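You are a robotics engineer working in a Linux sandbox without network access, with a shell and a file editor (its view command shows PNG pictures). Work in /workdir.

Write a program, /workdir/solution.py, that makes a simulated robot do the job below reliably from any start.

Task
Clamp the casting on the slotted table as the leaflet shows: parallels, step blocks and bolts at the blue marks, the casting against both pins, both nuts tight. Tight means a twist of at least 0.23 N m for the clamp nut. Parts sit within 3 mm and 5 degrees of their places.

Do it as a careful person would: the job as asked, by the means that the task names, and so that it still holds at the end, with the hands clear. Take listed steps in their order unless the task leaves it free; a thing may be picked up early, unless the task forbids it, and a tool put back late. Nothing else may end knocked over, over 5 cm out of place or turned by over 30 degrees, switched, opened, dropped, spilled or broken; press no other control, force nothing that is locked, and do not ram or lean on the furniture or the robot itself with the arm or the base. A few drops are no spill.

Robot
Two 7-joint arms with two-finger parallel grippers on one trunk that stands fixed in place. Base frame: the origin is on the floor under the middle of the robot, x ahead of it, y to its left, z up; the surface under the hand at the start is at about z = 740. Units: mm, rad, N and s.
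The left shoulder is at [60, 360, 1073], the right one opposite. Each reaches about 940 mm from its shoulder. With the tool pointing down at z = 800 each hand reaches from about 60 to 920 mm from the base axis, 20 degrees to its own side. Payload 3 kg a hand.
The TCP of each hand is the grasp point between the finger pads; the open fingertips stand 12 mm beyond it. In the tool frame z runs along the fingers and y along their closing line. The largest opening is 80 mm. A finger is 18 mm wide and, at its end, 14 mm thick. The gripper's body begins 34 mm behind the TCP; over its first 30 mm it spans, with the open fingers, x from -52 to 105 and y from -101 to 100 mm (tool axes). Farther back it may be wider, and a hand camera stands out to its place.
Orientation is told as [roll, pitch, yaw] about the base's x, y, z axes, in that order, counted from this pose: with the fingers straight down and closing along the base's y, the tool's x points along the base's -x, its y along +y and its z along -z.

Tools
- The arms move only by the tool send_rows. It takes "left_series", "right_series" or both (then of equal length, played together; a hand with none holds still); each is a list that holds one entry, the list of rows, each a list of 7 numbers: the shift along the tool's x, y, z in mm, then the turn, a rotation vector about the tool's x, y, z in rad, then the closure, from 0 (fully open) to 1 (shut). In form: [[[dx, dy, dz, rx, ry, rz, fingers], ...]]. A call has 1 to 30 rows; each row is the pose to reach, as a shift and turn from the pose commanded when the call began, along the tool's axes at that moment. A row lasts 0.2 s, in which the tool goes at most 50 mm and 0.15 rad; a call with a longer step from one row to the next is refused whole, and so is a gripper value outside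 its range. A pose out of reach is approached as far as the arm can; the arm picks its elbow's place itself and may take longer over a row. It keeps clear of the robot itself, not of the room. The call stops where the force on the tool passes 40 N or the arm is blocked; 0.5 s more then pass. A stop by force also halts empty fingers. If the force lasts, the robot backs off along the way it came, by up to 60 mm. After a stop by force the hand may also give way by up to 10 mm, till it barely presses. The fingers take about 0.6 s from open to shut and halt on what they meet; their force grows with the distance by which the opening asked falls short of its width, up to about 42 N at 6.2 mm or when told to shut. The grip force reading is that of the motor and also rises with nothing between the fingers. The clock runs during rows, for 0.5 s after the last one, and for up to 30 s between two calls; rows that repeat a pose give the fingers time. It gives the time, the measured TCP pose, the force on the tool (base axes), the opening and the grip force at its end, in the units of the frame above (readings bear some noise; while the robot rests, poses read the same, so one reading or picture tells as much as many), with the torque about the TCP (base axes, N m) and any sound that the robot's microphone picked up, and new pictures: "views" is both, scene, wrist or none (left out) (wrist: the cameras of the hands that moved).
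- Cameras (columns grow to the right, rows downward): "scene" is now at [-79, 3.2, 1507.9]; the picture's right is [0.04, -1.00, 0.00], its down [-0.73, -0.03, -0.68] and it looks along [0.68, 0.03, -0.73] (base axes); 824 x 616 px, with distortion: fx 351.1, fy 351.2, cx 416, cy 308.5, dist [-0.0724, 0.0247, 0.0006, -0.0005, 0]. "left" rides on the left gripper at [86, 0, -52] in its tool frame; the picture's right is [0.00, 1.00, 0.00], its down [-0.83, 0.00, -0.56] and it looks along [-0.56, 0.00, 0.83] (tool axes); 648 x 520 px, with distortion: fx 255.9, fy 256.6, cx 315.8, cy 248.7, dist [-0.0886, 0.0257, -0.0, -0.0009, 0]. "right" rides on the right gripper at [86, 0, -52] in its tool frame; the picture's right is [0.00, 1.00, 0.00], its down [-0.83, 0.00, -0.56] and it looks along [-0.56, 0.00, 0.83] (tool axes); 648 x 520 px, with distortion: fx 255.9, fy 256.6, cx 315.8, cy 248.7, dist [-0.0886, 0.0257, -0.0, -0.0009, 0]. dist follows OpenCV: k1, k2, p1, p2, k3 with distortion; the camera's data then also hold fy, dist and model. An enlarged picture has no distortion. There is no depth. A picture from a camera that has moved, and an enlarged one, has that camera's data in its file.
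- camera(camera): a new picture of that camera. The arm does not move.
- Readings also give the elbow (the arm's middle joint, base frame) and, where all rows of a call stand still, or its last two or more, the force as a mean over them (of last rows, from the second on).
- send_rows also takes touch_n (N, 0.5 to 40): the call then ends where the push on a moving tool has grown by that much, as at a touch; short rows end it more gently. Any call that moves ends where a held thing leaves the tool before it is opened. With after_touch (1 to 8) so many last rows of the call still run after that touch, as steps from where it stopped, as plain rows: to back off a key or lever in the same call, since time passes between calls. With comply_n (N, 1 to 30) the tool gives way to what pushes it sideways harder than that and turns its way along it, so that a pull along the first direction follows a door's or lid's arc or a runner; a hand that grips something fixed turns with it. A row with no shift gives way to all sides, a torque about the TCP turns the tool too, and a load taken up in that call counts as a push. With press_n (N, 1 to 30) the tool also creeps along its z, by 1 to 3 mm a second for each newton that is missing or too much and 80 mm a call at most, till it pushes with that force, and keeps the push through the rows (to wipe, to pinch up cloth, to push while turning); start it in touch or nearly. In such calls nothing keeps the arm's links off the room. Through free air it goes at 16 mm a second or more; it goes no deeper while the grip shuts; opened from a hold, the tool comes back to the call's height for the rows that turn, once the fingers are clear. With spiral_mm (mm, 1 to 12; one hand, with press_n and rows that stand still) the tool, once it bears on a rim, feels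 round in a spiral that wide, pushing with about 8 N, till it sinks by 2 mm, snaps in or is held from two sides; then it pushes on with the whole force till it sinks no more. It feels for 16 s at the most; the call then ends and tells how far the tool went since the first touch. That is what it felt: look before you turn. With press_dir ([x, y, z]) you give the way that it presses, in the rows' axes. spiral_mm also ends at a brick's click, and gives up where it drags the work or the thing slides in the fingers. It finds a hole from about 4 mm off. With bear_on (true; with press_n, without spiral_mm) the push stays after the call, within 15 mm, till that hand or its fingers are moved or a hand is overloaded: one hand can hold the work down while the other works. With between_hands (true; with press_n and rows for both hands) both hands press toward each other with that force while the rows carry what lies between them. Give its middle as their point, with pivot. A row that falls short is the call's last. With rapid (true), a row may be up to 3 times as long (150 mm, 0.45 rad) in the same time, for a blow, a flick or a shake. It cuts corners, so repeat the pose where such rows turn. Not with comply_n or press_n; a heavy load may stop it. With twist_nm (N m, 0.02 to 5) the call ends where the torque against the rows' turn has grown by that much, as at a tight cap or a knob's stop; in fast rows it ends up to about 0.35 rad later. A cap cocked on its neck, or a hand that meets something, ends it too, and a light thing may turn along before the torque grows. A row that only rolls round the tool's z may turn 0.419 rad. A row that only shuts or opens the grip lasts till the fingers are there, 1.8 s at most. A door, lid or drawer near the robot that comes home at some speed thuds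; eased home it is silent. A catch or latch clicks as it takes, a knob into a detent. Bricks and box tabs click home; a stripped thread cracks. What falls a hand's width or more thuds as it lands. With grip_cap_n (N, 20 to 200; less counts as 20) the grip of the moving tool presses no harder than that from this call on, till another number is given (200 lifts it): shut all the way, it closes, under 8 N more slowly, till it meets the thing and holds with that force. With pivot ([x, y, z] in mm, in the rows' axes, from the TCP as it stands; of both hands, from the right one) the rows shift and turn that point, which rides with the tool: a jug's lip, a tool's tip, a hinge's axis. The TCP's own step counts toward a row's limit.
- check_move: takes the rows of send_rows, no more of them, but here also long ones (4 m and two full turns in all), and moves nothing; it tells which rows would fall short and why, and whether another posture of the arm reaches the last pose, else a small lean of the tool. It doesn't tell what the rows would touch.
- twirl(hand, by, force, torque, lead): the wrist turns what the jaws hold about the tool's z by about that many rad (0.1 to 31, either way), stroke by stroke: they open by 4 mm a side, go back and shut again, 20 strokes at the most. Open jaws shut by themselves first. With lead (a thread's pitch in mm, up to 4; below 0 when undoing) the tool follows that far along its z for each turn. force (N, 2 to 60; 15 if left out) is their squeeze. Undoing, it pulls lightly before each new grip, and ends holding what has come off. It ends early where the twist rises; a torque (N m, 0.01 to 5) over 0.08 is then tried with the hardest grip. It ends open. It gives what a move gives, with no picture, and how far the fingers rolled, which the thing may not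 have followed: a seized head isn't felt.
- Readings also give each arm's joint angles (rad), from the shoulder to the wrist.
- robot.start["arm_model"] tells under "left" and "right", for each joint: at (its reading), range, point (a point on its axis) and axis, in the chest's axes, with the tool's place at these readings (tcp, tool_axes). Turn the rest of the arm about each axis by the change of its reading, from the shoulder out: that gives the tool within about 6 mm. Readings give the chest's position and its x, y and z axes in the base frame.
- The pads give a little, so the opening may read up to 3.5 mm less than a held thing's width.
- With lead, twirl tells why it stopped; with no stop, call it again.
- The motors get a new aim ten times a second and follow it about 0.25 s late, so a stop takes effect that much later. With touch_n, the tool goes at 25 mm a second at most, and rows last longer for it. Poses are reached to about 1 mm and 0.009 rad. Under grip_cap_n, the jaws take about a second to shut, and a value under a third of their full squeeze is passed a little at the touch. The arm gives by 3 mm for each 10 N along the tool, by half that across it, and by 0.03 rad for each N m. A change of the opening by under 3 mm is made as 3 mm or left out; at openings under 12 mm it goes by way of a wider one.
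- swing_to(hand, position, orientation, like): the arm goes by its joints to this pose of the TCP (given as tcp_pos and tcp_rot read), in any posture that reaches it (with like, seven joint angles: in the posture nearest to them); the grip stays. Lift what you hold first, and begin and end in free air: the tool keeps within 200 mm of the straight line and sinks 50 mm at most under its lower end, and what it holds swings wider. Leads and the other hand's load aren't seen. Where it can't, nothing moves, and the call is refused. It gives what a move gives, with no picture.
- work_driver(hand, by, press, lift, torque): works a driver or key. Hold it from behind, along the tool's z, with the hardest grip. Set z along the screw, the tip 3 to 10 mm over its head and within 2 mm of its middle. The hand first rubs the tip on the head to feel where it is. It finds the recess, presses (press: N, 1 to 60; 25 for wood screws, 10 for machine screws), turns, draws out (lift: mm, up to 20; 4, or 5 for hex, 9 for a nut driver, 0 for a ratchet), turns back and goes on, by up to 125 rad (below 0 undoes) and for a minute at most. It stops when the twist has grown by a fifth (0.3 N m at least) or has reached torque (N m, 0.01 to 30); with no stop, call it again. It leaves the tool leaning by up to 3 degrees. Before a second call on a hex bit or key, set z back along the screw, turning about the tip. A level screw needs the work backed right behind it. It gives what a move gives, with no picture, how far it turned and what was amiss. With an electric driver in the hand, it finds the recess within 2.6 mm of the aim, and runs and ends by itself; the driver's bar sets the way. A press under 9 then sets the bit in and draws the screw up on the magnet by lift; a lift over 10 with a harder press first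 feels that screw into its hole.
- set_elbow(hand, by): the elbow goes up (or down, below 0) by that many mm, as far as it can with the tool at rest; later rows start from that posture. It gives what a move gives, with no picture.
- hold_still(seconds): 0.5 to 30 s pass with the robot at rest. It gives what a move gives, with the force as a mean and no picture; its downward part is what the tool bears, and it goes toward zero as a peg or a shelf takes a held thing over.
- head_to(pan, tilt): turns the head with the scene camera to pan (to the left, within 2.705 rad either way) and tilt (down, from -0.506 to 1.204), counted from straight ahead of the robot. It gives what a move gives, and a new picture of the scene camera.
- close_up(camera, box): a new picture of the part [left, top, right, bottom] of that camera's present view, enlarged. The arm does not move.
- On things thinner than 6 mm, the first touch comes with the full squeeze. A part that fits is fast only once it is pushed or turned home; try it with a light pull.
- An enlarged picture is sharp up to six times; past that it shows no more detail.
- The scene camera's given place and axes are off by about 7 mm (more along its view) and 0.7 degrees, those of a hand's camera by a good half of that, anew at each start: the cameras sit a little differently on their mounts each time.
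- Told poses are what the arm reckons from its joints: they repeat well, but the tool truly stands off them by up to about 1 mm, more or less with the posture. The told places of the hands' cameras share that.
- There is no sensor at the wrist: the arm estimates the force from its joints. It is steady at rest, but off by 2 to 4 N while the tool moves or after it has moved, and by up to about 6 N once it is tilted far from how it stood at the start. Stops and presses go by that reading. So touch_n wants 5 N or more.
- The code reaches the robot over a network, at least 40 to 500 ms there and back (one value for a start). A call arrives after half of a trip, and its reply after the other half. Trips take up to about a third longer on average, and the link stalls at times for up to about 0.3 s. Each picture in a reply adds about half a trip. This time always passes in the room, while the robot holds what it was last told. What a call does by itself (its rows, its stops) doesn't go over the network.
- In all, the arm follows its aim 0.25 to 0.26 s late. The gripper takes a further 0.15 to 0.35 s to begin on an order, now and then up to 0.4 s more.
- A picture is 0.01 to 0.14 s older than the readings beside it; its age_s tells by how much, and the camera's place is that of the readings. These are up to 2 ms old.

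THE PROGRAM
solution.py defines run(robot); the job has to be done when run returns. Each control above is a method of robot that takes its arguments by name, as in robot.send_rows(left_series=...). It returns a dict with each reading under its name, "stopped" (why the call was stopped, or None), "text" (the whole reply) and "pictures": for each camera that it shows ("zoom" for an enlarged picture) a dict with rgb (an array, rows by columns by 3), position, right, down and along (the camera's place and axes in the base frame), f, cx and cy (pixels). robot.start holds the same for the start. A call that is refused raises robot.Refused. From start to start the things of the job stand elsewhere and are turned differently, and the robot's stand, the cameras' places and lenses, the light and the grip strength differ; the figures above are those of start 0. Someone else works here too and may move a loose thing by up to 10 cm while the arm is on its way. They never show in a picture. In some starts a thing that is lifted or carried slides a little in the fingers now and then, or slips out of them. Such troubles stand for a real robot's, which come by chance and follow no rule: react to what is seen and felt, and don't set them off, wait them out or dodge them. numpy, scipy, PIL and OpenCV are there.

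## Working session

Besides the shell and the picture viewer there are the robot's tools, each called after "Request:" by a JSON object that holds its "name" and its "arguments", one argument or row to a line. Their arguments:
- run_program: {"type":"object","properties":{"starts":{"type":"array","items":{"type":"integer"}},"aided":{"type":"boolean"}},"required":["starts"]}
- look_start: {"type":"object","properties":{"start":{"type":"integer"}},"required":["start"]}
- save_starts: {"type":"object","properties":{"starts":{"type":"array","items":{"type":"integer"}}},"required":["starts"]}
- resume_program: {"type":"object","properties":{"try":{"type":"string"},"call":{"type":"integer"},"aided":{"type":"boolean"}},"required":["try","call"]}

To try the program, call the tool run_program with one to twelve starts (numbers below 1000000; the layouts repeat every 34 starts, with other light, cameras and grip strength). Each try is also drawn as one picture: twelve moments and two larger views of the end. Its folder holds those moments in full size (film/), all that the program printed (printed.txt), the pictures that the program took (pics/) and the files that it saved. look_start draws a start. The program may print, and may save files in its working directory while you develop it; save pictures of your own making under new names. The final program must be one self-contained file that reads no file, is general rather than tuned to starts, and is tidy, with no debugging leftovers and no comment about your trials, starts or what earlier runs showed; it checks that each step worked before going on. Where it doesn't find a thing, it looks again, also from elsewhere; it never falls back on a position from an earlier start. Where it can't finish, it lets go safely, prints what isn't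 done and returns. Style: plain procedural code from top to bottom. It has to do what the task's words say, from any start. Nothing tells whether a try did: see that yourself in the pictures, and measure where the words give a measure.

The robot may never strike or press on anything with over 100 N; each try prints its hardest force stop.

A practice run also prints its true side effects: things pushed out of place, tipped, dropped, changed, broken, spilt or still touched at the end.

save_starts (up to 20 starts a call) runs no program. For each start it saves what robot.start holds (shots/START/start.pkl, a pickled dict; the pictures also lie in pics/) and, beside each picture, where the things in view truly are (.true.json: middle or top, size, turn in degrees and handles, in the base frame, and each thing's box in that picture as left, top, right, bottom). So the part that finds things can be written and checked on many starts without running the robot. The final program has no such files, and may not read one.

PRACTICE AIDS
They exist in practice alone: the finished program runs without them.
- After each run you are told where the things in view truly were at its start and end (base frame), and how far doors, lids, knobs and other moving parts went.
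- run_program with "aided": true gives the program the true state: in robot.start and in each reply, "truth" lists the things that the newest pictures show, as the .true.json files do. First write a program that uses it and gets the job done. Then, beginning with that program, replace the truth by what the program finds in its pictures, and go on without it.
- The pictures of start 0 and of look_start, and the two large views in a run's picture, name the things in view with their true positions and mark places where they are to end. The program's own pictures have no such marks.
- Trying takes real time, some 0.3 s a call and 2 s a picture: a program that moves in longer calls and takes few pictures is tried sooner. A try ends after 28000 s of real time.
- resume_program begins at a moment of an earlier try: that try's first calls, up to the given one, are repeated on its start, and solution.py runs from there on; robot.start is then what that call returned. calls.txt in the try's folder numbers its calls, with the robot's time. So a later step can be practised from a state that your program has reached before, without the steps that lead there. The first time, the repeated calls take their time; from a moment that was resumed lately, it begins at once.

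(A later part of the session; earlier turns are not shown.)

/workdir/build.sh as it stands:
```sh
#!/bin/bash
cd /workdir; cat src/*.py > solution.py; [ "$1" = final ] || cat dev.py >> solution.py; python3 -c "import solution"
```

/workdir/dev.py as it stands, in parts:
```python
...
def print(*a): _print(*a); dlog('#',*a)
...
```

View /workdir/runs/036_start26/film.png

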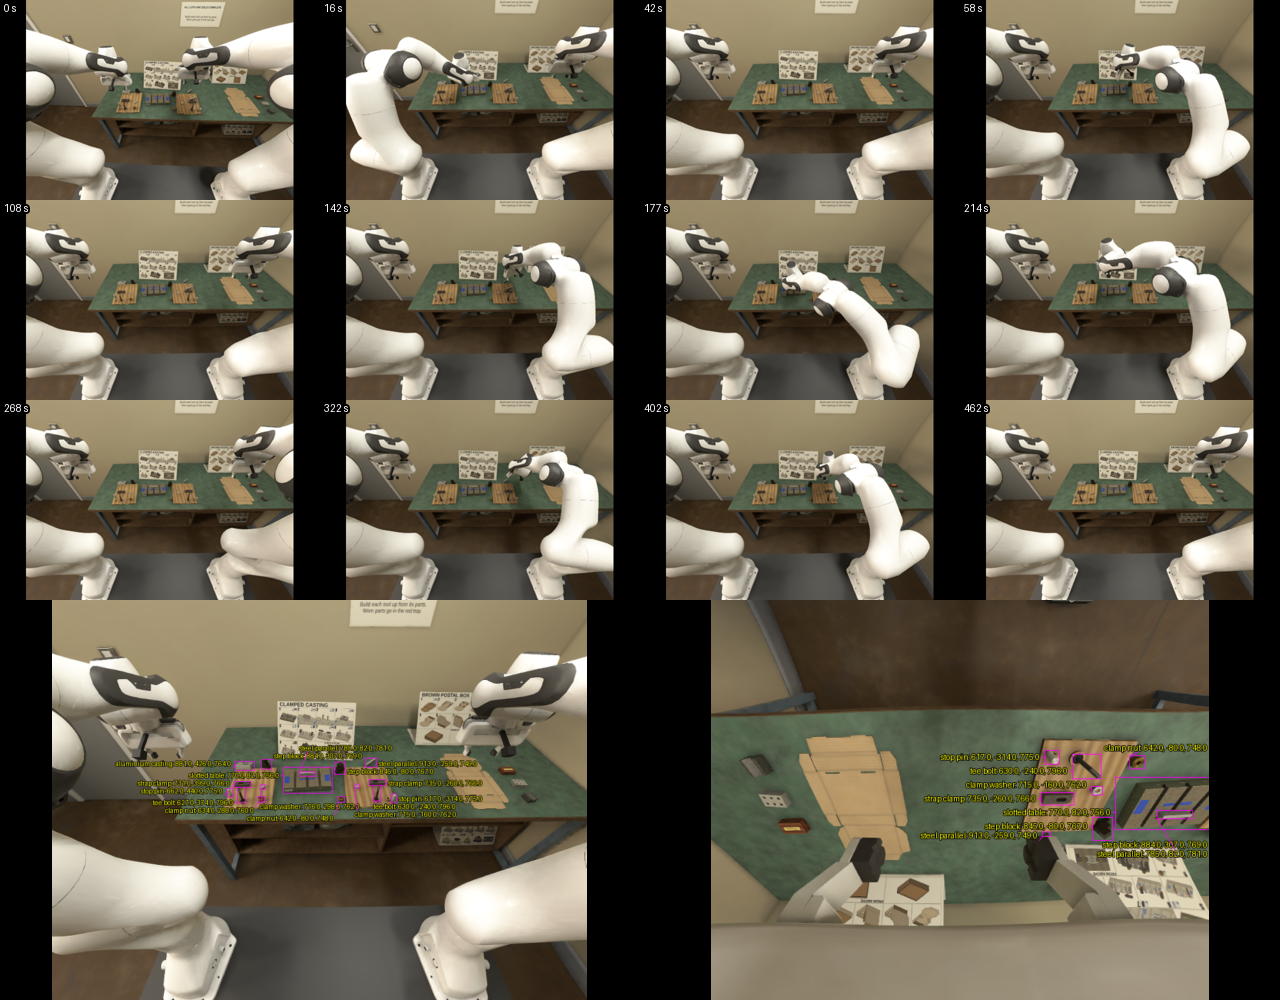

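```bash
cd /workdir; cp solution.py solution_036.py; ls runs/036_start26 runs/036_start26/pics | head -60; cat t41.py; cat off.py; cat dev.py
```

```text
runs/036_start26:
calls.txt
film
film.png
pics
printed.txt
solution.py

runs/036_start26/pics:
000_left.json
000_left.png
000_right.json
000_right.png
000_scene.json
000_scene.png
006_scene.json
006_scene.png
010_zoom.json
010_zoom.png
013_zoom.json
013_zoom.png
018_zoom.json
018_zoom.png
021_zoom.json
021_zoom.png
025_zoom.json
025_zoom.png
032_zoom.json
032_zoom.png
035_zoom.json
035_zoom.png
039_zoom.json
039_zoom.png
043_zoom.json
043_zoom.png
047_zoom.json
047_zoom.png
051_zoom.json
051_zoom.png
054_zoom.json
054_zoom.png
058_zoom.json
058_zoom.png
064_zoom.json
064_zoom.png
068_zoom.json
068_zoom.png
074_zoom.json
074_zoom.png
078_zoom.json
078_zoom.png
082_zoom.json
082_zoom.png
091_zoom.json
091_zoom.png
102_zoom.json
102_zoom.png
108_zoom.json
108_zoom.png
111_zoom.json
exec(open('/workdir/off.py').read())
import re,json
def cases(pat):
    for f in sorted(glob.glob(pat)):
        run=os.path.dirname(f)
        zs=sorted(glob.glob(run+'/pics/*_zoom.png'),key=lambda p:int(os.path.basename(p).split('_')[0]))
        ds=sorted(glob.glob(run+'/d[0-9]*.pkl'))
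        for m in re.finditer(r'GAP v(\d+) ([\d.]+)(.*)',open(f).read()):
            n=int(m[1]); z=re.search(r'nut\[[^\]]* ([\d.]+) *\]',m[3])
            prev=[d for d in ds if int(os.path.basename(d)[1:4])<n]
            if not prev or not z: continue
            d,V=load(prev[-1]); k=int(os.path.basename(prev[-1])[1:4])
            # which zoom file is view k?
            pos=np.array(d['views'][-1]['pic']['position'])
            i=next((i for i,p in enumerate(zs) if abs(i-k)<8 and norm(np.array(json.load(open(p[:-3]+'json'))['position'])-pos)<0.2),None)
            if i is None: continue
            views=[]
            for p in zs[i+n-k-1:i+n-k+1]:
                pic=json.load(open(p[:-3]+'json')); pic['rgb']=cv2.imread(p)[...,::-1].copy(); hand=V[-1].hand
                v=make_view(pic,hand); v.tool=v.told@inv(job.mounts[hand]); v.opening=38; v.rgb=pic['rgb']; views.append(v)
            c=onto_level(views[0],views[0].size/2,840); step=min(STEPS[-2:],key=lambda s:norm((job.table@s.pose)[:3,3]-c))
            nut=job.held or next(p for p in job.parts if p.step is step); job.held=None; nut.step=step; nut.pose=job.table@step.pose
            yield run,n,float(m[2]),float(z[1])-68,nut,views
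if __name__=='__main__':
    ims=[]
    for run,n,g,z,nut,views in cases('runs/033_start117/dev.txt'):
        others=table_and_parts(nut); local=measure_table(views)
        seat = local @ job.table @ nut.step.pose
        fits = [fit_shape(SHAPES["nut"], shift(z=height) @ seat, views, (2, 1.5, 1, 0.7), (1.5, 1.5, 2, 0.3, 0.3, 0.1),others=among(others)) for height in (0, 2, 4, 6, 8)]
        print(run,n,g,z,(local@job.table)[:3,3]-job.table[:3,3],[( (p-seat)[:3,3],round(s,2)) for p,s in fits[:2]])
        pose=max(fits,key=lambda f:f[1])[0]
        if len(ims)<4: ims+=[draw(v,[(SHAPES['nut'],pose),(TABLE,local@job.table)]) for v in views]
    sheet(ims,2)
import os; os.environ['OMP_NUM_THREADS']='1'
import glob,pickle,sys,time
exec(''.join(open(f).read() for f in sorted(glob.glob('/workdir/src/*.py'))))
np.set_printoptions(precision=2,suppress=True,linewidth=170)
NAMES={'aluminium casting':'casting','clamp nut':'nut','clamp washer':'washer','slotted table':'table','steel parallel':'parallel','step block':'block','stop pin':'pin','strap clamp':'strap','tee bolt':'bolt'}
def load(f):
    d=pickle.load(open(f,'rb')); s=dict(d['state']); parts=s.pop('parts'); vars(job).update(s); job.failed_grips=[]; job.decoys=[]; job.misses=[]; job.failures=0; job.unreached={h:[] for h in HANDS}; job.wood_colour=s.get('wood_colour',{}); job.parts=[]; job.held=None
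    for p in parts:
        p=dict(p); h=p.pop('held'); job.parts.append(Record(**dict(p,step=next((t for t in STEPS if t.name==p['step']),None))))
        if h: job.held=job.parts[-1]
    if isinstance(job.bench,np.ndarray): job.bench=cv2.imdecode(job.bench,0)
    else:
        b=np.zeros(MAP_SIZE,np.uint8); cv2.fillConvexPoly(b,cv2.convexHull(np.int32(job.bench.corners[:,1::-1]-MAP_CORNER[::-1])),1); job.bench=b
    V=[]
    for e in d['views']:
        pic=dict(e['pic'],rgb=cv2.imdecode(e['pic']['rgb'],1)); v=make_view(pic,e['hand']); v.tool=e['tool']; v.opening=e['opening']; v.truth=e['truth']; v.rgb=pic['rgb']; V.append(v)
    return d,V
def truth_of(v,kind,c):
    o=[t for t in v.truth if NAMES.get(t['name'])==kind]
    return min(o,key=lambda t:norm(c-t['centre'])) if o else None
def draw(v,things,fg=False):
    im=v.rgb[...,::-1].copy()
    if fg: im=np.uint8(im*.6); im[...,0]=np.maximum(im[...,0],v.foreground*255); im[~v.known]//=3
    for s,p in things:
        for u in visible_edges(s,p,v)[1]: im[int(round(u[1])),int(round(u[0]))]=(0,0,255)
    return im[::-1,::-1]
def sheet(ims,cols,sc=1):
    ims=[cv2.resize(i,None,fx=sc,fy=sc,interpolation=cv2.INTER_AREA) for i in ims]
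    while len(ims)%cols: ims.append(ims[0]*0)
    cv2.imwrite('/workdir/m.png',np.vstack([np.hstack(ims[i:i+cols]) for i in range(0,len(ims),cols)]))


# ================= DEV HOOKS =================
import pickle, time, os, json, sys, traceback
np.set_printoptions(precision=1, suppress=True, linewidth=170)
NAMES={'aluminium casting':'casting','clamp nut':'nut','clamp washer':'washer','slotted table':'table','steel parallel':'parallel','step block':'block','stop pin':'pin','strap clamp':'strap','tee bolt':'bolt'}
class D: calls=0; truth=[]; n=0; log=None; t0=time.time(); views=[]
def dlog(*a):
    if D.log is None: D.log=open('dev.txt','w')
    _print(f'[{D.calls} {time.time()-D.t0:.0f}s]',*a,file=D.log,flush=True)
_print=print
def print(*a): _print(*a); dlog('#',*a)
_command=command
def command(name,**kw):
    D.calls+=1
    if D.calls>2200: raise SystemExit('dev call limit')
    r=_command(name,**kw)
    if r.get('truth'): D.truth=r['truth']
    if r.get('stopped') and 'as much as was asked' not in r['stopped']: dlog('STOP',name,r['stopped'][:200])
    for k in r:
        if 'out of reach' in k or 'sound' in k or 'heard' in k or 'fall short' in k: dlog('NOTE',k,str(r[k])[:150])
    return r
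def terr(kind,pose):
    c=apply(pose,SHAPES[kind].centre if kind!='table' else TABLE.centre); o=[t for t in D.truth if NAMES.get(t['name'])==kind]
    if not o: return ''
    m=min(o,key=lambda t:norm(c-t['centre']))
    return f"err {c-m['centre']} tilt {angle_between(pose[:3,2],UP):.1f}/{m['tilt']} dyaw {wrap(bearing(pose[:3,0])-m['yaw'],90):.1f}"
def overlay(v,things,tag):
    im=v.rgb[...,::-1].copy()
    for s,p in things:
        for u in visible_edges(s,p,v,in_the_way(v) if not any(p is q for _,q in v.load) else [])[1]: cv2.circle(im,(int(round(u[0])),int(round(u[1]))),1,(0,0,255) if s is not TABLE else (0,255,255),-1)
    cv2.imwrite(f'v{v.n:03d}_{tag}.jpg',im[::-1,::-1])
_make_view=make_view
def make_view(p,h):
    v=_make_view(p,h); v.rgb=p['rgb']; D.n+=1; v.n=D.n; v.pic=p; v.truth=D.truth; D.views=D.views[-5:]+[v]; return v
def dump(tag,views,**kw):
    pickle.dump(dict(state=state(),views=[dict(pic=dict(v.pic,rgb=cv2.imencode('.png',v.rgb)[1]),hand=v.hand,tool=v.tool,opening=getattr(v,'opening',80),truth=v.truth) for v in views],**kw),open(f'd{views[-1].n:03d}_{tag}.pkl','wb'))
def state():
    s={k:v for k,v in vars(job).items() if k not in('robot','readings','parts','held','grip','bench')}
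    s['bench']=cv2.imencode('.png',job.bench)[1]
    s['parts']=[dict(vars(p),step=p.step.name if p.step else None,held=p is job.held) for p in job.parts]
    return s
def restore(s):
    s=dict(s); parts=s.pop('parts'); vars(job).update(s); job.parts=[]; job.held=None
    for p in parts:
        p=dict(p); h=p.pop('held'); job.parts.append(Record(**dict(p,step=next((t for t in STEPS if t.name==p['step']),None))))
        if h: job.held=job.parts[-1]
_fit=fit_shape
def fit_shape(shape,pose,views,*a,**k):
    r=_fit(shape,pose,views,*a,**k); who=sys._getframe(1).f_code.co_name
    if who=='sits_in_place': D.share=max(r[1],D.share)
    if who=='measure_table': D.share=0
    if who in('pick_up','over_bolt','measure_table'):
        kind=next((k for k in SHAPES if SHAPES[k] is shape),'table'); v=views[-1]
        dlog(' ',who,f'v{v.n}',kind,f'{r[1]:.2f}',terr(kind,r[0]))
        v.drawn=getattr(v,'drawn',[])+[(shape,r[0])]; overlay(v,v.drawn+v.load,'fit')
    return r
def safe(f,*a,**k):
    try: f(*a,**k)
    except Exception: dlog('HOOK',traceback.format_exc())
def wrapf(name,before=None,after=None):
    f=globals()[name]
    def g(*a,**k):
        t=time.time()
        if before: safe(before,*a,**k)
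        r=f(*a,**k)
        if after: safe(after,r,time.time()-t,*a,**k)
        return r
    globals()[name]=g
def a_stock(r,t,views,focus=None):
    ps=[p for p in job.parts if not p.step and in_picture(views[0],project(views[0],centre_of(p)))]
    dlog(f'stock v{views[0].n} {t:.1f}s',' '.join(f'{p.kind}{p.grade:.2f}' for p in ps),('| '+focus.kind+' '+terr(focus.kind,focus.pose)) if focus else '')
    for v in views: overlay(v,furniture()+parts_about(),'stock')
wrapf('take_stock',lambda views,focus=None: dump('stock',views,focus=next((i for i,p in enumerate(job.parts) if p is focus),None)),a_stock)
def a_plan(r,t,part,goals,**k):
    dlog(f'plan {part.kind} {t:.1f}s',r and f"{r.hand} cost {r.cost:.1f} w {r.width:.0f} open {r.opening:.0f} at {r.tool[:3,3]} lean {angle_between((part.pose@r.tool)[:3,2],-UP):.0f}/{angle_between((r.goal@r.tool)[:3,2],-UP):.0f}")
wrapf('plan_move',None,a_plan)
def b_hold(v): D.hold=job.hold; dump('hold',[v])
def a_hold(r,t,v):
    d=job.hold@inv(D.hold); c=SHAPES[job.held.kind].centre
    dlog(f'  hold v{v.n} {t:.1f}s {r:.2f} moved',apply(job.hold,c)-apply(D.hold,c),np.degrees(cv2.Rodrigues(d[:3,:3])[0][:,0]),terr(job.held.kind,v.tool@job.hold)); overlay(v,v.load,'fit')
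wrapf('measure_hold',b_hold,a_hold)
wrapf('find_leaflet',lambda v: dump('leaflet',[v]),lambda r,t,v: (dlog('leaflet',(job.leaflet[:3,3]-job.table[:3,3],bearing(job.leaflet[:3,0]),bearing(job.table[:3,0]))),overlay(v,furniture(),'leaflet')))
wrapf('lower',None,lambda r,t,*a: dlog(f'  lower {r:.1f}'))
def b_step(step): dlog('==== STEP',step.name); D.step=step
def b_sits(part,step,views,slack=0): dump('sits',views,part=next(i for i,p in enumerate(job.parts) if p is part),step=step.name)
def a_sits(r,t,part,step,views,slack=0):
    g=job.table@step.pose; tt=[u for u in D.truth if u['name']=='slotted table']; o=[u for u in D.truth if NAMES.get(u['name'])==part.kind]; tr=''
    if tt and o:
        T=shift(*np.array(tt[0]['centre'])+[0,0,16])@turn('z',bearing(job.table[:3,0])+wrap(tt[0]['yaw']-bearing(job.table[:3,0]),90)); m=min(o,key=lambda u:norm(centre_of(part)-u['centre']))
        tr=f"true {apply(inv(T),m['centre'])-apply(step.pose,SHAPES[part.kind].centre)} {wrap(m['yaw']-tt[0]['yaw'],90):.0f} tilt {m['tilt']}"
    dlog(f'  sits v{views[0].n} {step.name} {r} {D.share:.2f}',apply(inv(job.table),centre_of(part))-apply(step.pose,SHAPES[part.kind].centre),f'{misplacement(part.kind,part.pose,g)[1]:.1f}',tr)
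    for v in views: overlay(v,[(SHAPES[part.kind],part.pose)],f'sits')
wrapf('sits_in_place',b_sits,a_sits)
wrapf('inspect_table',lambda *a: dlog('== inspect'))
wrapf('survey',lambda p,*a: dlog('== survey',p,*a))
wrapf('find_on_table',lambda kind,views: dump('table_'+kind,views,kind=kind),lambda r,t,kind,views: (dlog(f'  on table {kind} {t:.0f}s',r and (f'{r[1]:.2f}',terr(kind,r[0]))),r and [overlay(v,[(SHAPES[kind],r[0])],'table') for v in views]))
def a_roll(r,t,hand,angle,step,**k):
    if angle>0: D.rolled=angle_between(tool_of(hand)[:3,0],D.before[:3,0]); D.tq=job.readings[hand+'_wrist_torque'][2]; D.op=opening_of(hand),job.readings[hand+'_grip_force']
wrapf('roll',lambda hand,*a,**k: setattr(D,'before',tool_of(hand)),a_roll)
def a_stroke(r,t,hand,nut,start,angle,**k):
    D.strokes=getattr(D,'strokes',0)+1
    if D.truth and (r or k or D.strokes%13 in(10,11,12,0)): command('camera',camera=hand); more=near(start[:3,3])
    else: more=[]
    if more or k or r: dlog(f'  stroke {D.strokes} {angle:.0f} {k} {r} rolled {D.rolled:.0f} {D.op} off',tool_of(hand)[:3,3]-start[:3,3],*more)
    if os.path.exists('/workdir/probe') and D.strokes in(7,9,10):
        rise(hand,45); gap_under(nut); set_fingers(hand,38); travel(hand,shift(z=28)@start); feel(hand,start,2.5,8)
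wrapf('stroke',None,a_stroke)
wrapf('tighten',lambda nut: setattr(D,'strokes',0))
wrapf('gap_under',None,lambda r,t,nut: dlog(f'  GAP v{D.n} {r:.2f}',*near(nut.pose[:3,3])))
wrapf('do_step',b_step)
def near(grip):
    return [f"{NAMES[u['name']]}{apply(inv(job.table),u['centre'])}{wrap(u['yaw']-bearing(job.table[:3,0])+90,360 if 'nut' in u['name'] else 90):.0f}" for u in D.truth if norm((u['centre']-grip)[:2])<15 and 'washer' not in u['name']]
def fault(when):
    """faults.txt: start step-name when  -> the fingers open for a moment"""
    if not os.path.exists('/workdir/faults.txt') or not job.held: return
    for line in open('/workdir/faults.txt').read().splitlines():
        st,name,w=line.split(',')
        if os.getcwd().endswith('start'+st) and name==D.step.name and w==when and line not in D.done:
            D.done.append(line); dlog('!!!! FAULT',line); set_fingers(job.working,opening_of(job.working)+12); set_fingers(job.working,0)
D.done=[]
_toh=turn_of_head
def turn_of_head(pose,view):
    r=_toh(pose,view); dlog(f'  head {r:.1f}',terr('bolt',pose@turn('z',r))[-10:])
    for w,a in (('yaw',25),('jam',9)):
        line=f"{os.getcwd().split('start')[-1]},{D.step.name},{w}"
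        if os.path.exists('/workdir/faults.txt') and line in open('/workdir/faults.txt').read().splitlines() and line not in D.done:
            D.done.append(line); dlog('!!!! FAULT',line); return r+a
    return r
_enter=enter_slot
def enter_slot(hand,goal,step):
    for w,off,rot in (('slot',(-82,0,0),turn(job.table[:3,1],25)),('mat',(-130,0,-8),turn(job.table[:3,0],-25)),('top',(-50,30,26),turn(job.table[:3,1],25))):
        line=f"{os.getcwd().split('start')[-1]},{step.name},{w}"
        if os.path.exists('/workdir/faults.txt') and line in open('/workdir/faults.txt').read().splitlines() and line not in D.done:
            D.done.append(line); dlog('!!!! FAULT',line); p=shift(*job.table[:3,:3]@off)@goal; travel(hand,shift(z=30)@p@inv(job.hold)); carry(hand,turned_about(p,p[:3,3],rot))
            h=job.held; job.held=None; set_fingers(hand,40); move(hand,shift(z=70)@tool_of(hand)); job.held=h; set_fingers(hand,0)
    _enter(hand,goal,step)
    line=f"{os.getcwd().split('start')[-1]},{step.name},short"
    if os.path.exists('/workdir/faults.txt') and line in open('/workdir/faults.txt').read().splitlines() and line not in D.done:
        D.done.append(line); dlog('!!!! FAULT',line); carry(hand,shift(*-7*job.table[:3,0])@held_pose(hand),2.0,14.0)
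wrapf('line_up',lambda *a: fault('line'))
wrapf('hover_over',lambda *a: fault('lift'))
wrapf('measure_hold',lambda *a: fault('hover'))
_follow=follow
def follow(hand,poses,**k):
    if job.held and len(poses)>12 and not k and os.path.exists('/workdir/faults.txt') and sys._getframe(1).f_code.co_name=='travel':
        if _follow(hand,poses[:len(poses)//2]): return True
        fault('carry'); poses=poses[len(poses)//2:]
    return _follow(hand,poses,**k)
_tighten=tighten
def tighten(nut):
    _tighten(nut)
    if not (os.path.exists('/workdir/back') and os.getcwd().split('start')[-1] in open('/workdir/back').read().split()): return
    hand, seat = job.working, np.r_[nut.pose[:2, 3], (job.table @ nut.step.pose)[2, 3]]
    start = shift(*seat + 18 * UP) @ turn("z", bearing(seat - job.shoulders[hand]) - 45 * HANDS[hand] + 45) @ POINTING_DOWN
    set_fingers(hand,38); travel(hand,shift(z=28)@start); feel(hand,start,2.5,8)
    def note(tag):
        command('camera',camera=hand); t=[u for u in D.truth if norm((u['centre']-seat)[:2])<15]
        dlog('BACK',tag,f"{bearing((inv(start)@tool_of(hand))[:3,0]):.1f}",job.readings[hand+'_wrist_torque'][2],[(NAMES[u['name']],u['yaw']) for u in t])
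    move(hand,start@turn('z',4)); move(hand,start); note('open'); set_fingers(hand,0); note('shut')
    for a in (-2,-4,-6,-8,-10,-14,-20,-14,-10,-6,-2,2,6,12,20,40):
        move(hand,start@turn('z',a)); note(a)
    set_fingers(hand,38); note('open'); rise(hand,45)
_work=work
def work():
    _work()
    if os.path.exists('/workdir/gaps'):
        for y in (30,-30):
            v=look_at(job.working,apply(job.table,[26,y,35]),150,22,[(bearing(job.table[:3,0])-bearing(job.table[:3,3]-job.shoulders[job.working]),90)])[0]; cv2.imwrite(f'gap{y}.png',v.rgb[::-1,::-1,::-1])
            dlog('GAP',pixels_per_mm(v,apply(job.table,[26,y,35])),apply(inv(job.table),v.camera[:3,3]),[(NAMES[u['name']],apply(inv(job.table),u['centre']),u['tilt']) for u in D.truth if NAMES.get(u['name']) in('pin','casting')])
_run=run
def run(robot):
    try: _run(robot)
    except BaseException: dlog(traceback.format_exc()); raise
    finally: dlog('END',job.readings['time'],'cpu',time.process_time(),'MB',__import__('resource').getrusage(0).ru_maxrss//1024)
```

```bash
cd /workdir; ./build.sh; cat > endchk.py <<'E'
import re,sys,numpy as np
T={'aluminium casting':[(0,0,806)],'stop pin':[(33,30,783),(33,-30,783)],'tee bolt':[(0,60,798),(0,-60,798)],'steel parallel':[(14,0,781),(-14,0,781)],'step block':[(-12,99,793),(-12,-99,793)],'strap clamp':[(0,69,820),(0,-69,820)],'clamp washer':[(0,60,829),(0,-60,829)],'clamp nut':[(0,60,840),(0,-60,840)]}
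for line in sys.stdin:
    it=[(m[1].strip(),np.array(eval(m[2])),float(m[3])) for m in re.finditer(r'([a-z ]+) middle (\[[^\]]*\]), turned (-?[\d.]+)',line)]
    if not it: continue
    _,c,yaw=it[0]; a=np.radians(yaw+90); R=np.array([[np.cos(a),-np.sin(a),0],[np.sin(a),np.cos(a),0],[0,0,1]])
    out={}
    for n,p,y in it[1:]:
        q=R.T@(p-[c[0],c[1],0]); d=min(np.linalg.norm(q-t) for t in T[n]); an=abs((y-yaw+45)%90-45) if n.split()[1] in('casting','parallel','block','clamp') else 0
        o=out.get(n,(0,0)); out[n]=(max(o[0],round(float(d),1)),max(o[1],an))
    print(line[:4],{k.split()[0]+k.split()[1][:1]:v for k,v in out.items()})
E
python3 endchk.py <<'E'
24 : slotted table middle [697.0, -14.0, 756.0], turned -67.0 degrees; aluminium casting middle [697.0, -14.0, 806.0], turned -67.0 degrees; stop pin middle [716.0, 26.0, 783.0], turned 82.0 degrees; tee bolt middle [673.0, 41.0, 798.0], turned -163.0 degrees; steel parallel middle [709.0, -9.0, 781.0], turned 113.0 degrees; step block middle [647.0, 72.0, 793.0], turned -67.0 degrees; strap clamp middle [670.0, 49.0, 820.0], turned 113.0 degrees; clamp washer middle [674.0, 41.0, 829.0], turned -134.0 degrees; stop pin middle [739.0, -29.0, 783.0], turned 113.0 degrees; tee bolt middle [722.0, -69.0, 798.0], turned -72.0 degrees; steel parallel middle [684.0, -19.0, 781.0], turned -67.0 degrees; step block middle [725.0, -110.0, 793.0], turned -67.0 degrees; strap clamp middle [724.0, -77.0, 820.0], turned -67.0 degrees; clamp washer middle [721.0, -69.0, 829.0], turned -37.0 degrees; clamp nut middle [673.0, 41.0, 840.0], turned -64.0 degrees; clamp nut middle [722.0, -69.0, 840.0], turned -139.0 degrees
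25 : slotted table middle [695.0, 67.0, 756.0], turned -92.0 degrees; aluminium casting middle [695.0, 68.0, 806.0], turned 88.0 degrees; stop pin middle [729.0, 96.0, 783.0], turned 110.0 degrees; tee bolt middle [697.0, 127.0, 798.0], turned -98.0 degrees; steel parallel middle [710.0, 67.0, 781.0], turned -92.0 degrees; step block middle [686.0, 167.0, 793.0], turned -92.0 degrees; strap clamp middle [698.0, 136.0, 820.0], turned 87.0 degrees; clamp washer middle [697.0, 126.0, 829.0], turned -112.0 degrees; stop pin middle [727.0, 36.0, 783.0], turned -126.0 degrees; tee bolt middle [694.0, 7.0, 798.0], turned -97.0 degrees; steel parallel middle [681.0, 67.0, 781.0], turned -92.0 degrees; step block middle [680.0, -32.0, 793.0], turned -92.0 degrees; strap clamp middle [693.0, -2.0, 820.0], turned -92.0 degrees; clamp washer middle [694.0, 7.0, 829.0], turned -73.0 degrees; clamp nut middle [697.0, 127.0, 840.0], turned -63.0 degrees; clamp nut middle [694.0, 7.0, 840.0], turned -25.0 degrees
27 : slotted table middle [649.0, 2.0, 756.0], turned -84.0 degrees; aluminium casting middle [649.0, 3.0, 806.0], turned -84.0 degrees; stop pin middle [679.0, 36.0, 783.0], turned 118.0 degrees; tee bolt middle [642.0, 62.0, 798.0], turned -90.0 degrees; steel parallel middle [635.0, 2.0, 781.0], turned 96.0 degrees; step block middle [627.0, 99.0, 793.0], turned -85.0 degrees; strap clamp middle [642.0, 70.0, 820.0], turned 94.0 degrees; clamp washer middle [642.0, 62.0, 829.0], turned -94.0 degrees; stop pin middle [685.0, -24.0, 783.0], turned -175.0 degrees; tee bolt middle [655.0, -57.0, 798.0], turned -89.0 degrees; steel parallel middle [663.0, 5.0, 781.0], turned 96.0 degrees; step block middle [647.0, -98.0, 793.0], turned -84.0 degrees; strap clamp middle [656.0, -66.0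, 820.0], turned -85.0 degrees; clamp washer middle [655.0, -57.0, 829.0], turned -83.0 degrees; clamp nut middle [642.0, 62.0, 840.0], turned 7.0 degrees; clamp nut middle [655.0, -57.0, 840.0], turned 96.0 degrees
28 : slotted table middle [596.0, -80.0, 756.0], turned -95.0 degrees; aluminium casting middle [597.0, -81.0, 806.0], turned -95.0 degrees; stop pin middle [632.0, -53.0, 783.0], turned 107.0 degrees; tee bolt middle [601.0, -21.0, 798.0], turned -101.0 degrees; steel parallel middle [611.0, -81.0, 781.0], turned -95.0 degrees; step block middle [592.0, 19.0, 793.0], turned -95.0 degrees; strap clamp middle [602.0, -12.0, 820.0], turned 85.0 degrees; clamp washer middle [601.0, -21.0, 829.0], turned -137.0 degrees; stop pin middle [627.0, -113.0, 783.0], turned -149.0 degrees; tee bolt middle [591.0, -140.0, 798.0], turned -100.0 degrees; steel parallel middle [581.0, -79.0, 781.0], turned -95.0 degrees; step block middle [576.0, -178.0, 793.0], turned -95.0 degrees; strap clamp middle [590.0, -149.0, 820.0], turned -95.0 degrees; clamp washer middle [591.0, -140.0, 829.0], turned -37.0 degrees; clamp nut middle [601.0, -21.0, 840.0], turned 72.0 degrees; clamp nut middle [591.0, -140.0, 840.0], turned 147.0 degrees
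29 : slotted table middle [692.0, 50.0, 756.0], turned -80.0 degrees; aluminium casting middle [692.0, 50.0, 806.0], turned -80.0 degrees; stop pin middle [720.0, 86.0, 783.0], turned -128.0 degrees; tee bolt middle [681.0, 109.0, 798.0], turned -85.0 degrees; steel parallel middle [706.0, 53.0, 781.0], turned -79.0 degrees; step block middle [662.0, 146.0, 793.0], turned -80.0 degrees; strap clamp middle [680.0, 119.0, 820.0], turned 99.0 degrees; clamp washer middle [681.0, 109.0, 829.0], turned -86.0 degrees; stop pin middle [730.0, 27.0, 783.0], turned -38.0 degrees; tee bolt middle [703.0, -9.0, 798.0], turned -85.0 degrees; steel parallel middle [678.0, 47.0, 781.0], turned 100.0 degrees; step block middle [698.0, -50.0, 793.0], turned -80.0 degrees; strap clamp middle [704.0, -17.0, 820.0], turned -79.0 degrees; clamp washer middle [703.0, -9.0, 829.0], turned -85.0 degrees; clamp nut middle [681.0, 109.0, 840.0], turned -60.0 degrees; clamp nut middle [703.0, -9.0, 840.0], turned -64.0 degrees
30 : slotted table middle [717.0, -19.0, 756.0], turned -125.0 degrees; aluminium casting middle [717.0, -20.0, 806.0], turned -125.0 degrees; stop pin middle [761.0, -13.0, 783.0], turned -57.0 degrees; tee bolt middle [750.0, 30.0, 798.0], turned -130.0 degrees; steel parallel middle [705.0, -10.0, 781.0], turned -125.0 degrees; step block middle [763.0, 68.0, 793.0], turned -125.0 degrees; strap clamp middle [755.0, 37.0, 820.0], turned 54.0 degrees; clamp washer middle [750.0, 30.0, 829.0], turned -77.0 degrees; stop pin middle [727.0, -63.0, 783.0], turned -28.0 degrees; tee bolt middle [682.0, -68.0, 798.0], turned -40.0 degrees; steel parallel middle [729.0, -27.0, 781.0], turned -125.0 degrees; step block middle [651.0, -94.0, 793.0], turned -125.0 degrees; strap clamp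 middle [677.0, -77.0, 820.0], turned -124.0 degrees; clamp washer middle [683.0, -68.0, 829.0], turned -51.0 degrees; clamp nut middle [750.0, 30.0, 840.0], turned -145.0 degrees; clamp nut middle [682.0, -68.0, 840.0], turned -136.0 degrees
31 : slotted table middle [739.0, 73.0, 756.0], turned -79.0 degrees; aluminium casting middle [739.0, 73.0, 806.0], turned 101.0 degrees; stop pin middle [777.0, 50.0, 783.0], turned -27.0 degrees; tee bolt middle [728.0, 132.0, 798.0], turned -85.0 degrees; steel parallel middle [725.0, 70.0, 781.0], turned -79.0 degrees; step block middle [708.0, 168.0, 793.0], turned -79.0 degrees; strap clamp middle [726.0, 140.0, 820.0], turned 100.0 degrees; clamp washer middle [728.0, 132.0, 829.0], turned -115.0 degrees; stop pin middle [766.0, 109.0, 783.0], turned -119.0 degrees; tee bolt middle [749.0, 14.0, 798.0], turned -84.0 degrees; steel parallel middle [754.0, 77.0, 781.0], turned 101.0 degrees; step block middle [746.0, -27.0, 793.0], turned -79.0 degrees; strap clamp middle [751.0, 5.0, 820.0], turned -79.0 degrees; clamp washer middle [749.0, 14.0, 829.0], turned -83.0 degrees; clamp nut middle [728.0, 132.0, 840.0], turned 117.0 degrees; clamp nut middle [749.0, 14.0, 840.0], turned -23.0 degrees
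32 : slotted table middle [686.0, 45.0, 756.0], turned -85.0 degrees; aluminium casting middle [686.0, 46.0, 806.0], turned -84.0 degrees; stop pin middle [716.0, 78.0, 783.0], turned -10.0 degrees; tee bolt middle [680.0, 105.0, 798.0], turned -90.0 degrees; steel parallel middle [700.0, 47.0, 781.0], turned -85.0 degrees; step block middle [665.0, 143.0, 793.0], turned -85.0 degrees; strap clamp middle [679.0, 114.0, 820.0], turned 96.0 degrees; clamp washer middle [681.0, 105.0, 829.0], turned -91.0 degrees; stop pin middle [722.0, 19.0, 783.0], turned -84.0 degrees; tee bolt middle [693.0, -14.0, 798.0], turned -90.0 degrees; steel parallel middle [671.0, 44.0, 781.0], turned -85.0 degrees; step block middle [683.0, -54.0, 793.0], turned -85.0 degrees; strap clamp middle [693.0, -24.0, 820.0], turned -85.0 degrees; clamp washer middle [692.0, -15.0, 829.0], turned -94.0 degrees; clamp nut middle [680.0, 105.0, 840.0], turned -180.0 degrees; clamp nut middle [693.0, -14.0, 840.0], turned -120.0 degrees
33 : slotted table middle [688.0, 78.0, 756.0], turned -64.0 degrees; aluminium casting middle [689.0, 79.0, 806.0], turned 116.0 degrees; stop pin middle [732.0, 66.0, 783.0], turned -169.0 degrees; tee bolt middle [662.0, 132.0, 798.0], turned -69.0 degrees; steel parallel middle [675.0, 71.0, 781.0], turned -64.0 degrees; step block middle [635.0, 161.0, 793.0], turned -64.0 degrees; strap clamp middle [658.0, 140.0, 820.0], turned 116.0 degrees; clamp washer middle [662.0, 132.0, 829.0], turned -101.0 degrees; stop pin middle [705.0, 120.0, 783.0], turned 116.0 degrees; tee bolt middle [716.0, 25.0, 798.0], turned -69.0 degrees; steel parallel middle [702.0, 85.0, 781.0], turned 116.0 degrees; step block middle [722.0, -15.0, 793.0], turned -64.0 degrees; strap clamp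 middle [719.0, 16.0, 820.0], turned -64.0 degrees; clamp washer middle [715.0, 24.0, 829.0], turned -101.0 degrees; clamp nut middle [662.0, 132.0, 840.0], turned 71.0 degrees; clamp nut middle [716.0, 25.0, 840.0], turned -94.0 degrees
E
grep -c check_move runs/036_start26/calls.txt; sed -n 100,135p runs/036_start26/calls.txt | cut -c1-150; cat mc.py | head -50
```

```text
24 : {'aluminiumc': (0, 0), 'stopp': (0.6, 0), 'teeb': (1.6, 0), 'steelp': (1.0, 0), 'stepb': (0.5, 0), 'strapc': (0.5, 0), 'clampw': (0.6, 0), 'clampn': (1.6, 0)}
25 : {'aluminiumc': (1.0, 0), 'stopp': (0.2, 0), 'teeb': (1.1, 0), 'steelp': (1.1, 0), 'stepb': (0.8, 0), 'strapc': (0.6, 1.0), 'clampw': (1.1, 0), 'clampn': (1.1, 0)}
27 : {'aluminiumc': (1.0, 0), 'stopp': (0.8, 0), 'teeb': (0.8, 0), 'steelp': (1.5, 0), 'stepb': (0.5, 1.0), 'strapc': (0.7, 2.0), 'clampw': (0.8, 0), 'clampn': (0.8, 0)}
28 : {'aluminiumc': (1.4, 0), 'stopp': (0.8, 0), 'teeb': (0.8, 0), 'steelp': (1.1, 0), 'stepb': (0.9, 0), 'strapc': (0.7, 0), 'clampw': (0.8, 0), 'clampn': (0.8, 0)}
29 : {'aluminiumc': (0, 0), 'stopp': (1.0, 0), 'teeb': (0.6, 0), 'steelp': (0.6, 1.0), 'stepb': (1.2, 0), 'strapc': (1.0, 1.0), 'clampw': (0.6, 0), 'clampn': (0.6, 0)}
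30 : {'aluminiumc': (1.0, 0), 'stopp': (0.5, 0), 'teeb': (1.4, 0), 'steelp': (1.1, 0), 'stepb': (1.4, 0), 'strapc': (1.7, 1.0), 'clampw': (1.4, 0), 'clampn': (1.4, 0)}
31 : {'aluminiumc': (0, 0), 'stopp': (0.4, 0), 'teeb': (1.5, 0), 'steelp': (1.8, 0), 'stepb': (0.5, 0), 'strapc': (1.2, 1.0), 'clampw': (1.5, 0), 'clampn': (1.5, 0)}
32 : {'aluminiumc': (1.0, 1.0), 'stopp': (1.1, 0), 'teeb': (1.9, 0), 'steelp': (1.1, 0), 'stepb': (0.7, 0), 'strapc': (1.0, 1.0), 'clampw': (0.8, 0), 'clampn': (1.9, 0)}
33 : {'aluminiumc': (1.4, 0), 'stopp': (1.3, 0), 'teeb': (1.9, 0), 'steelp': (1.7, 0), 'stepb': (1.9, 0), 'strapc': (0.8, 0), 'clampw': (0.7, 0), 'clampn': (1.9, 0)}
56
100 214.6 s close_up
101 215.1 s check_move
102 219.5 s send_rows
103 219.8 s close_up
104 226.0 s send_rows
105 228.1 s swing_to
106 228.5 s check_move
107 233.0 s send_rows
108 233.3 s close_up
109 233.8 s check_move
110 237.8 s send_rows
111 238.2 s close_up
112 243.8 s send_rows
113 244.2 s check_move
114 247.3 s send_rows
115 247.7 s close_up
116 248.2 s check_move
117 251.2 s send_rows
118 251.6 s close_up
119 253.2 s check_move
120 256.8 s send_rows
121 257.1 s close_up
122 257.7 s check_move
123 261.6 s send_rows
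124 261.9 s close_up
125 268.1 s send_rows
126 270.4 s swing_to
127 270.9 s check_move
128 275.3 s send_rows
129 275.6 s close_up
130 276.1 s check_move
131 280.2 s send_rows
132 280.6 s close_up
133 286.4 s send_rows
134 286.8 s check_move
135 289.8 s send_rows
from off import *
import off
off.within_reach=lambda h,s:True
REST={'parallel':[('x',0),('x',90),('x',90)],'casting':[('x',0),('x',90),('x',180),('y',90)],'block':[('x',0),('x',90),('x',-90),('y',90),('y',131)],
'strap':[('x',0),('x',180),('x',90),('x',-90)],'pin':[('x',90),('x',90),('x',180)],'bolt':[('x',92.8)],'washer':[('x',0)],'nut':[('x',0),('x',180),('x',90)]}
FS=[sorted(glob.glob(r+'/d*_sits.pkl'))[0] for r in sorted(glob.glob('runs/02[4-7]_*'))]
def scene(seed):
    rng=np.random.default_rng(seed); f=FS[rng.integers(len(FS))]; load(f)
    k=rng.integers(len(STEPS)); step=STEPS[k]
    loose=[p for p in job.parts if not on_table(centre_of(p))]; job.parts=[]
    for s in STEPS[:k]: job.parts.append(Record(kind=s.kind,pose=job.table@s.pose,grade=.9,step=s,tight=None))
    for s in STEPS[k+1:]:
        p=next((p for p in loose if p.kind==s.kind),None)
        if p is not None: loose=[q for q in loose if q is not p]; job.parts.append(p)
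    H=height_map(furniture()+parts_about()); sh=SHAPES[step.kind]; pts=skin(sh,3.0)
    while True:
        way=REST[step.kind][rng.integers(len(REST[step.kind]))]
        yaw=rng.uniform(0,360)
        if rng.random()<.4: yaw=bearing([job.table,job.leaflet][rng.integers(2)][:3,0])+90*rng.integers(4)
        att=turn('z',yaw)@turn(*way)@shift(*-sh.centre)
        xy=job.table[:2,3]+rng.normal(0,1,2)*[110,200]
        if not job.bench[cells_of(xy)]: continue
        z=H[cells_of(xy)]; pose=shift(*xy,z-apply(att,sh.corners)[:,2].min()+.1)@att
        if headroom(H,apply(pose,pts))<-.3 or z>830: continue
        touch=False
        if rng.random()<.7:
            d=apply(turn('z',rng.uniform(0,360)),[1,0,0])
            for i in range(150):
                q=shift(*d)@pose
                if headroom(H,apply(q,pts))<-.3: touch=True; break
                c=apply(q,sh.centre)
                if abs(H[cells_of(c)]-z)>1 or not job.bench[cells_of(c)]: break
                pose=q
            if not touch: continue
        break
    add_part(step.kind,pose,.9)
    return step,job.parts[-1],way,touch,f
def solve(step,part):
    out=[]
    for i in range(7):
        spare=shift(z=2.5*(step.kind=='washer'))
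        if plan_move(part,lookalikes(step.kind,spare@job.table@step.pose),final=True): return 'OK',i
        try: p=plan_stopover(part)
        except Trouble: return 'FAIL',i
        pose=p.goal; ups=np.vstack([pose[:3,:3].T,-pose[:3,:3].T]); up=max(ups,key=lambda a:a[2]); c=apply(pose,SHAPES[part.kind].centre)
        if not(part.kind in ROUND and abs(pose[2,2])<.7): pose=turned_about(pose,c,aligning(up,UP))
        part.pose=shift(z=apply(p.goal,SHAPES[part.kind].corners)[:,2].min()-apply(pose,SHAPES[part.kind].corners)[:,2].min())@pose
    return 'LOOP',i
if __name__=='__main__':
  for seed in eval(sys.argv[1]):
```

Request:
{"name": "run_program", "arguments": {
  "starts": [26],
  "aided": true
}}

```text
start 26: the program ran to its end; ended at 475 s after 211 calls; force stops 0; side effects: none; picture: runs/037_start26/film.png
truly, at the start (base frame, mm): slotted table middle [770.0, 82.0, 756.0], turned -86.0 degrees; aluminium casting middle [881.0, 426.0, 764.0], turned -93.0 degrees; stop pin middle [662.0, 440.0, 775.0], turned 132.0 degrees; tee bolt middle [627.0, 374.0, 796.0], turned -87.0 degrees; steel parallel middle [913.0, -259.0, 749.0], turned -46.0 degrees; step block middle [884.0, 307.0, 769.0], turned -41.0 degrees; strap clamp middle [731.0, 399.0, 766.0], turned -87.0 degrees; clamp washer middle [716.0, 298.0, 762.0], turned -87.0 degrees; stop pin middle [617.0, -314.0, 775.0], turned -36.0 degrees; tee bolt middle [630.0, -240.0, 796.0], turned -90.0 degrees; steel parallel middle [783.0, -277.0, 761.0], turned -64.0 degrees; step block middle [845.0, -80.0, 767.0], turned -149.0 degrees; strap clamp middle [735.0, -260.0, 766.0], turned -90.0 degrees; clamp washer middle [715.0, -160.0, 762.0], turned -90.0 degrees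; clamp nut middle [634.0, 288.0, 760.0], turned 45.0 degrees; clamp nut middle [642.0, -80.0, 748.0], turned 7.0 degrees
truly, at the end (base frame, mm): slotted table middle [770.0, 82.0, 756.0], turned -86.0 degrees; aluminium casting middle [881.0, 426.0, 764.0], turned -93.0 degrees; stop pin middle [662.0, 440.0, 775.0], turned 132.0 degrees; tee bolt middle [627.0, 374.0, 796.0], turned -87.0 degrees; steel parallel middle [913.0, -259.0, 749.0], turned -46.0 degrees; step block middle [884.0, 307.0, 769.0], turned -41.0 degrees; strap clamp middle [731.0, 399.0, 766.0], turned -87.0 degrees; clamp washer middle [716.0, 298.0, 762.0], turned -87.0 degrees; stop pin middle [617.0, -314.0, 775.0], turned -36.0 degrees; tee bolt middle [630.0, -240.0, 796.0], turned -90.0 degrees; steel parallel middle [783.0, 83.0, 781.0], turned -87.0 degrees; step block middle [845.0, -80.0, 767.0], turned -149.0 degrees; strap clamp middle [735.0, -260.0, 766.0], turned -90.0 degrees; clamp washer middle [715.0, -160.0, 762.0], turned -90.0 degrees; clamp nut middle [634.0, 288.0, 760.0], turned 45.0 degrees; clamp nut middle [642.0, -80.0, 748.0], turned 7.0 degrees
Mishap: no way to get hold of the parallel.
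Mishap: no way to get hold of the bolt.
Mishap: no way to get hold of the bolt.
Mishap: no way to get hold of the bolt.
Mishap: no way to get hold of the bolt.
Mishap: no way to get hold of the bolt.
Mishap: no way to get hold of the parallel.
Giving up: too many mishaps.
Not done: the front parallel is not in its place; the right pin is not in its place; the left pin is not in its place; the casting is not in its place; the left bolt is not in its place; the right bolt is not in its place; the right step block is not in its place; the left step block is not in its place; the left strap is not in its place; the right strap is not in its place; the right washer is not in its place; the left washer is not in its place; the right nut is not in its place; the left nut is not in its place.
```

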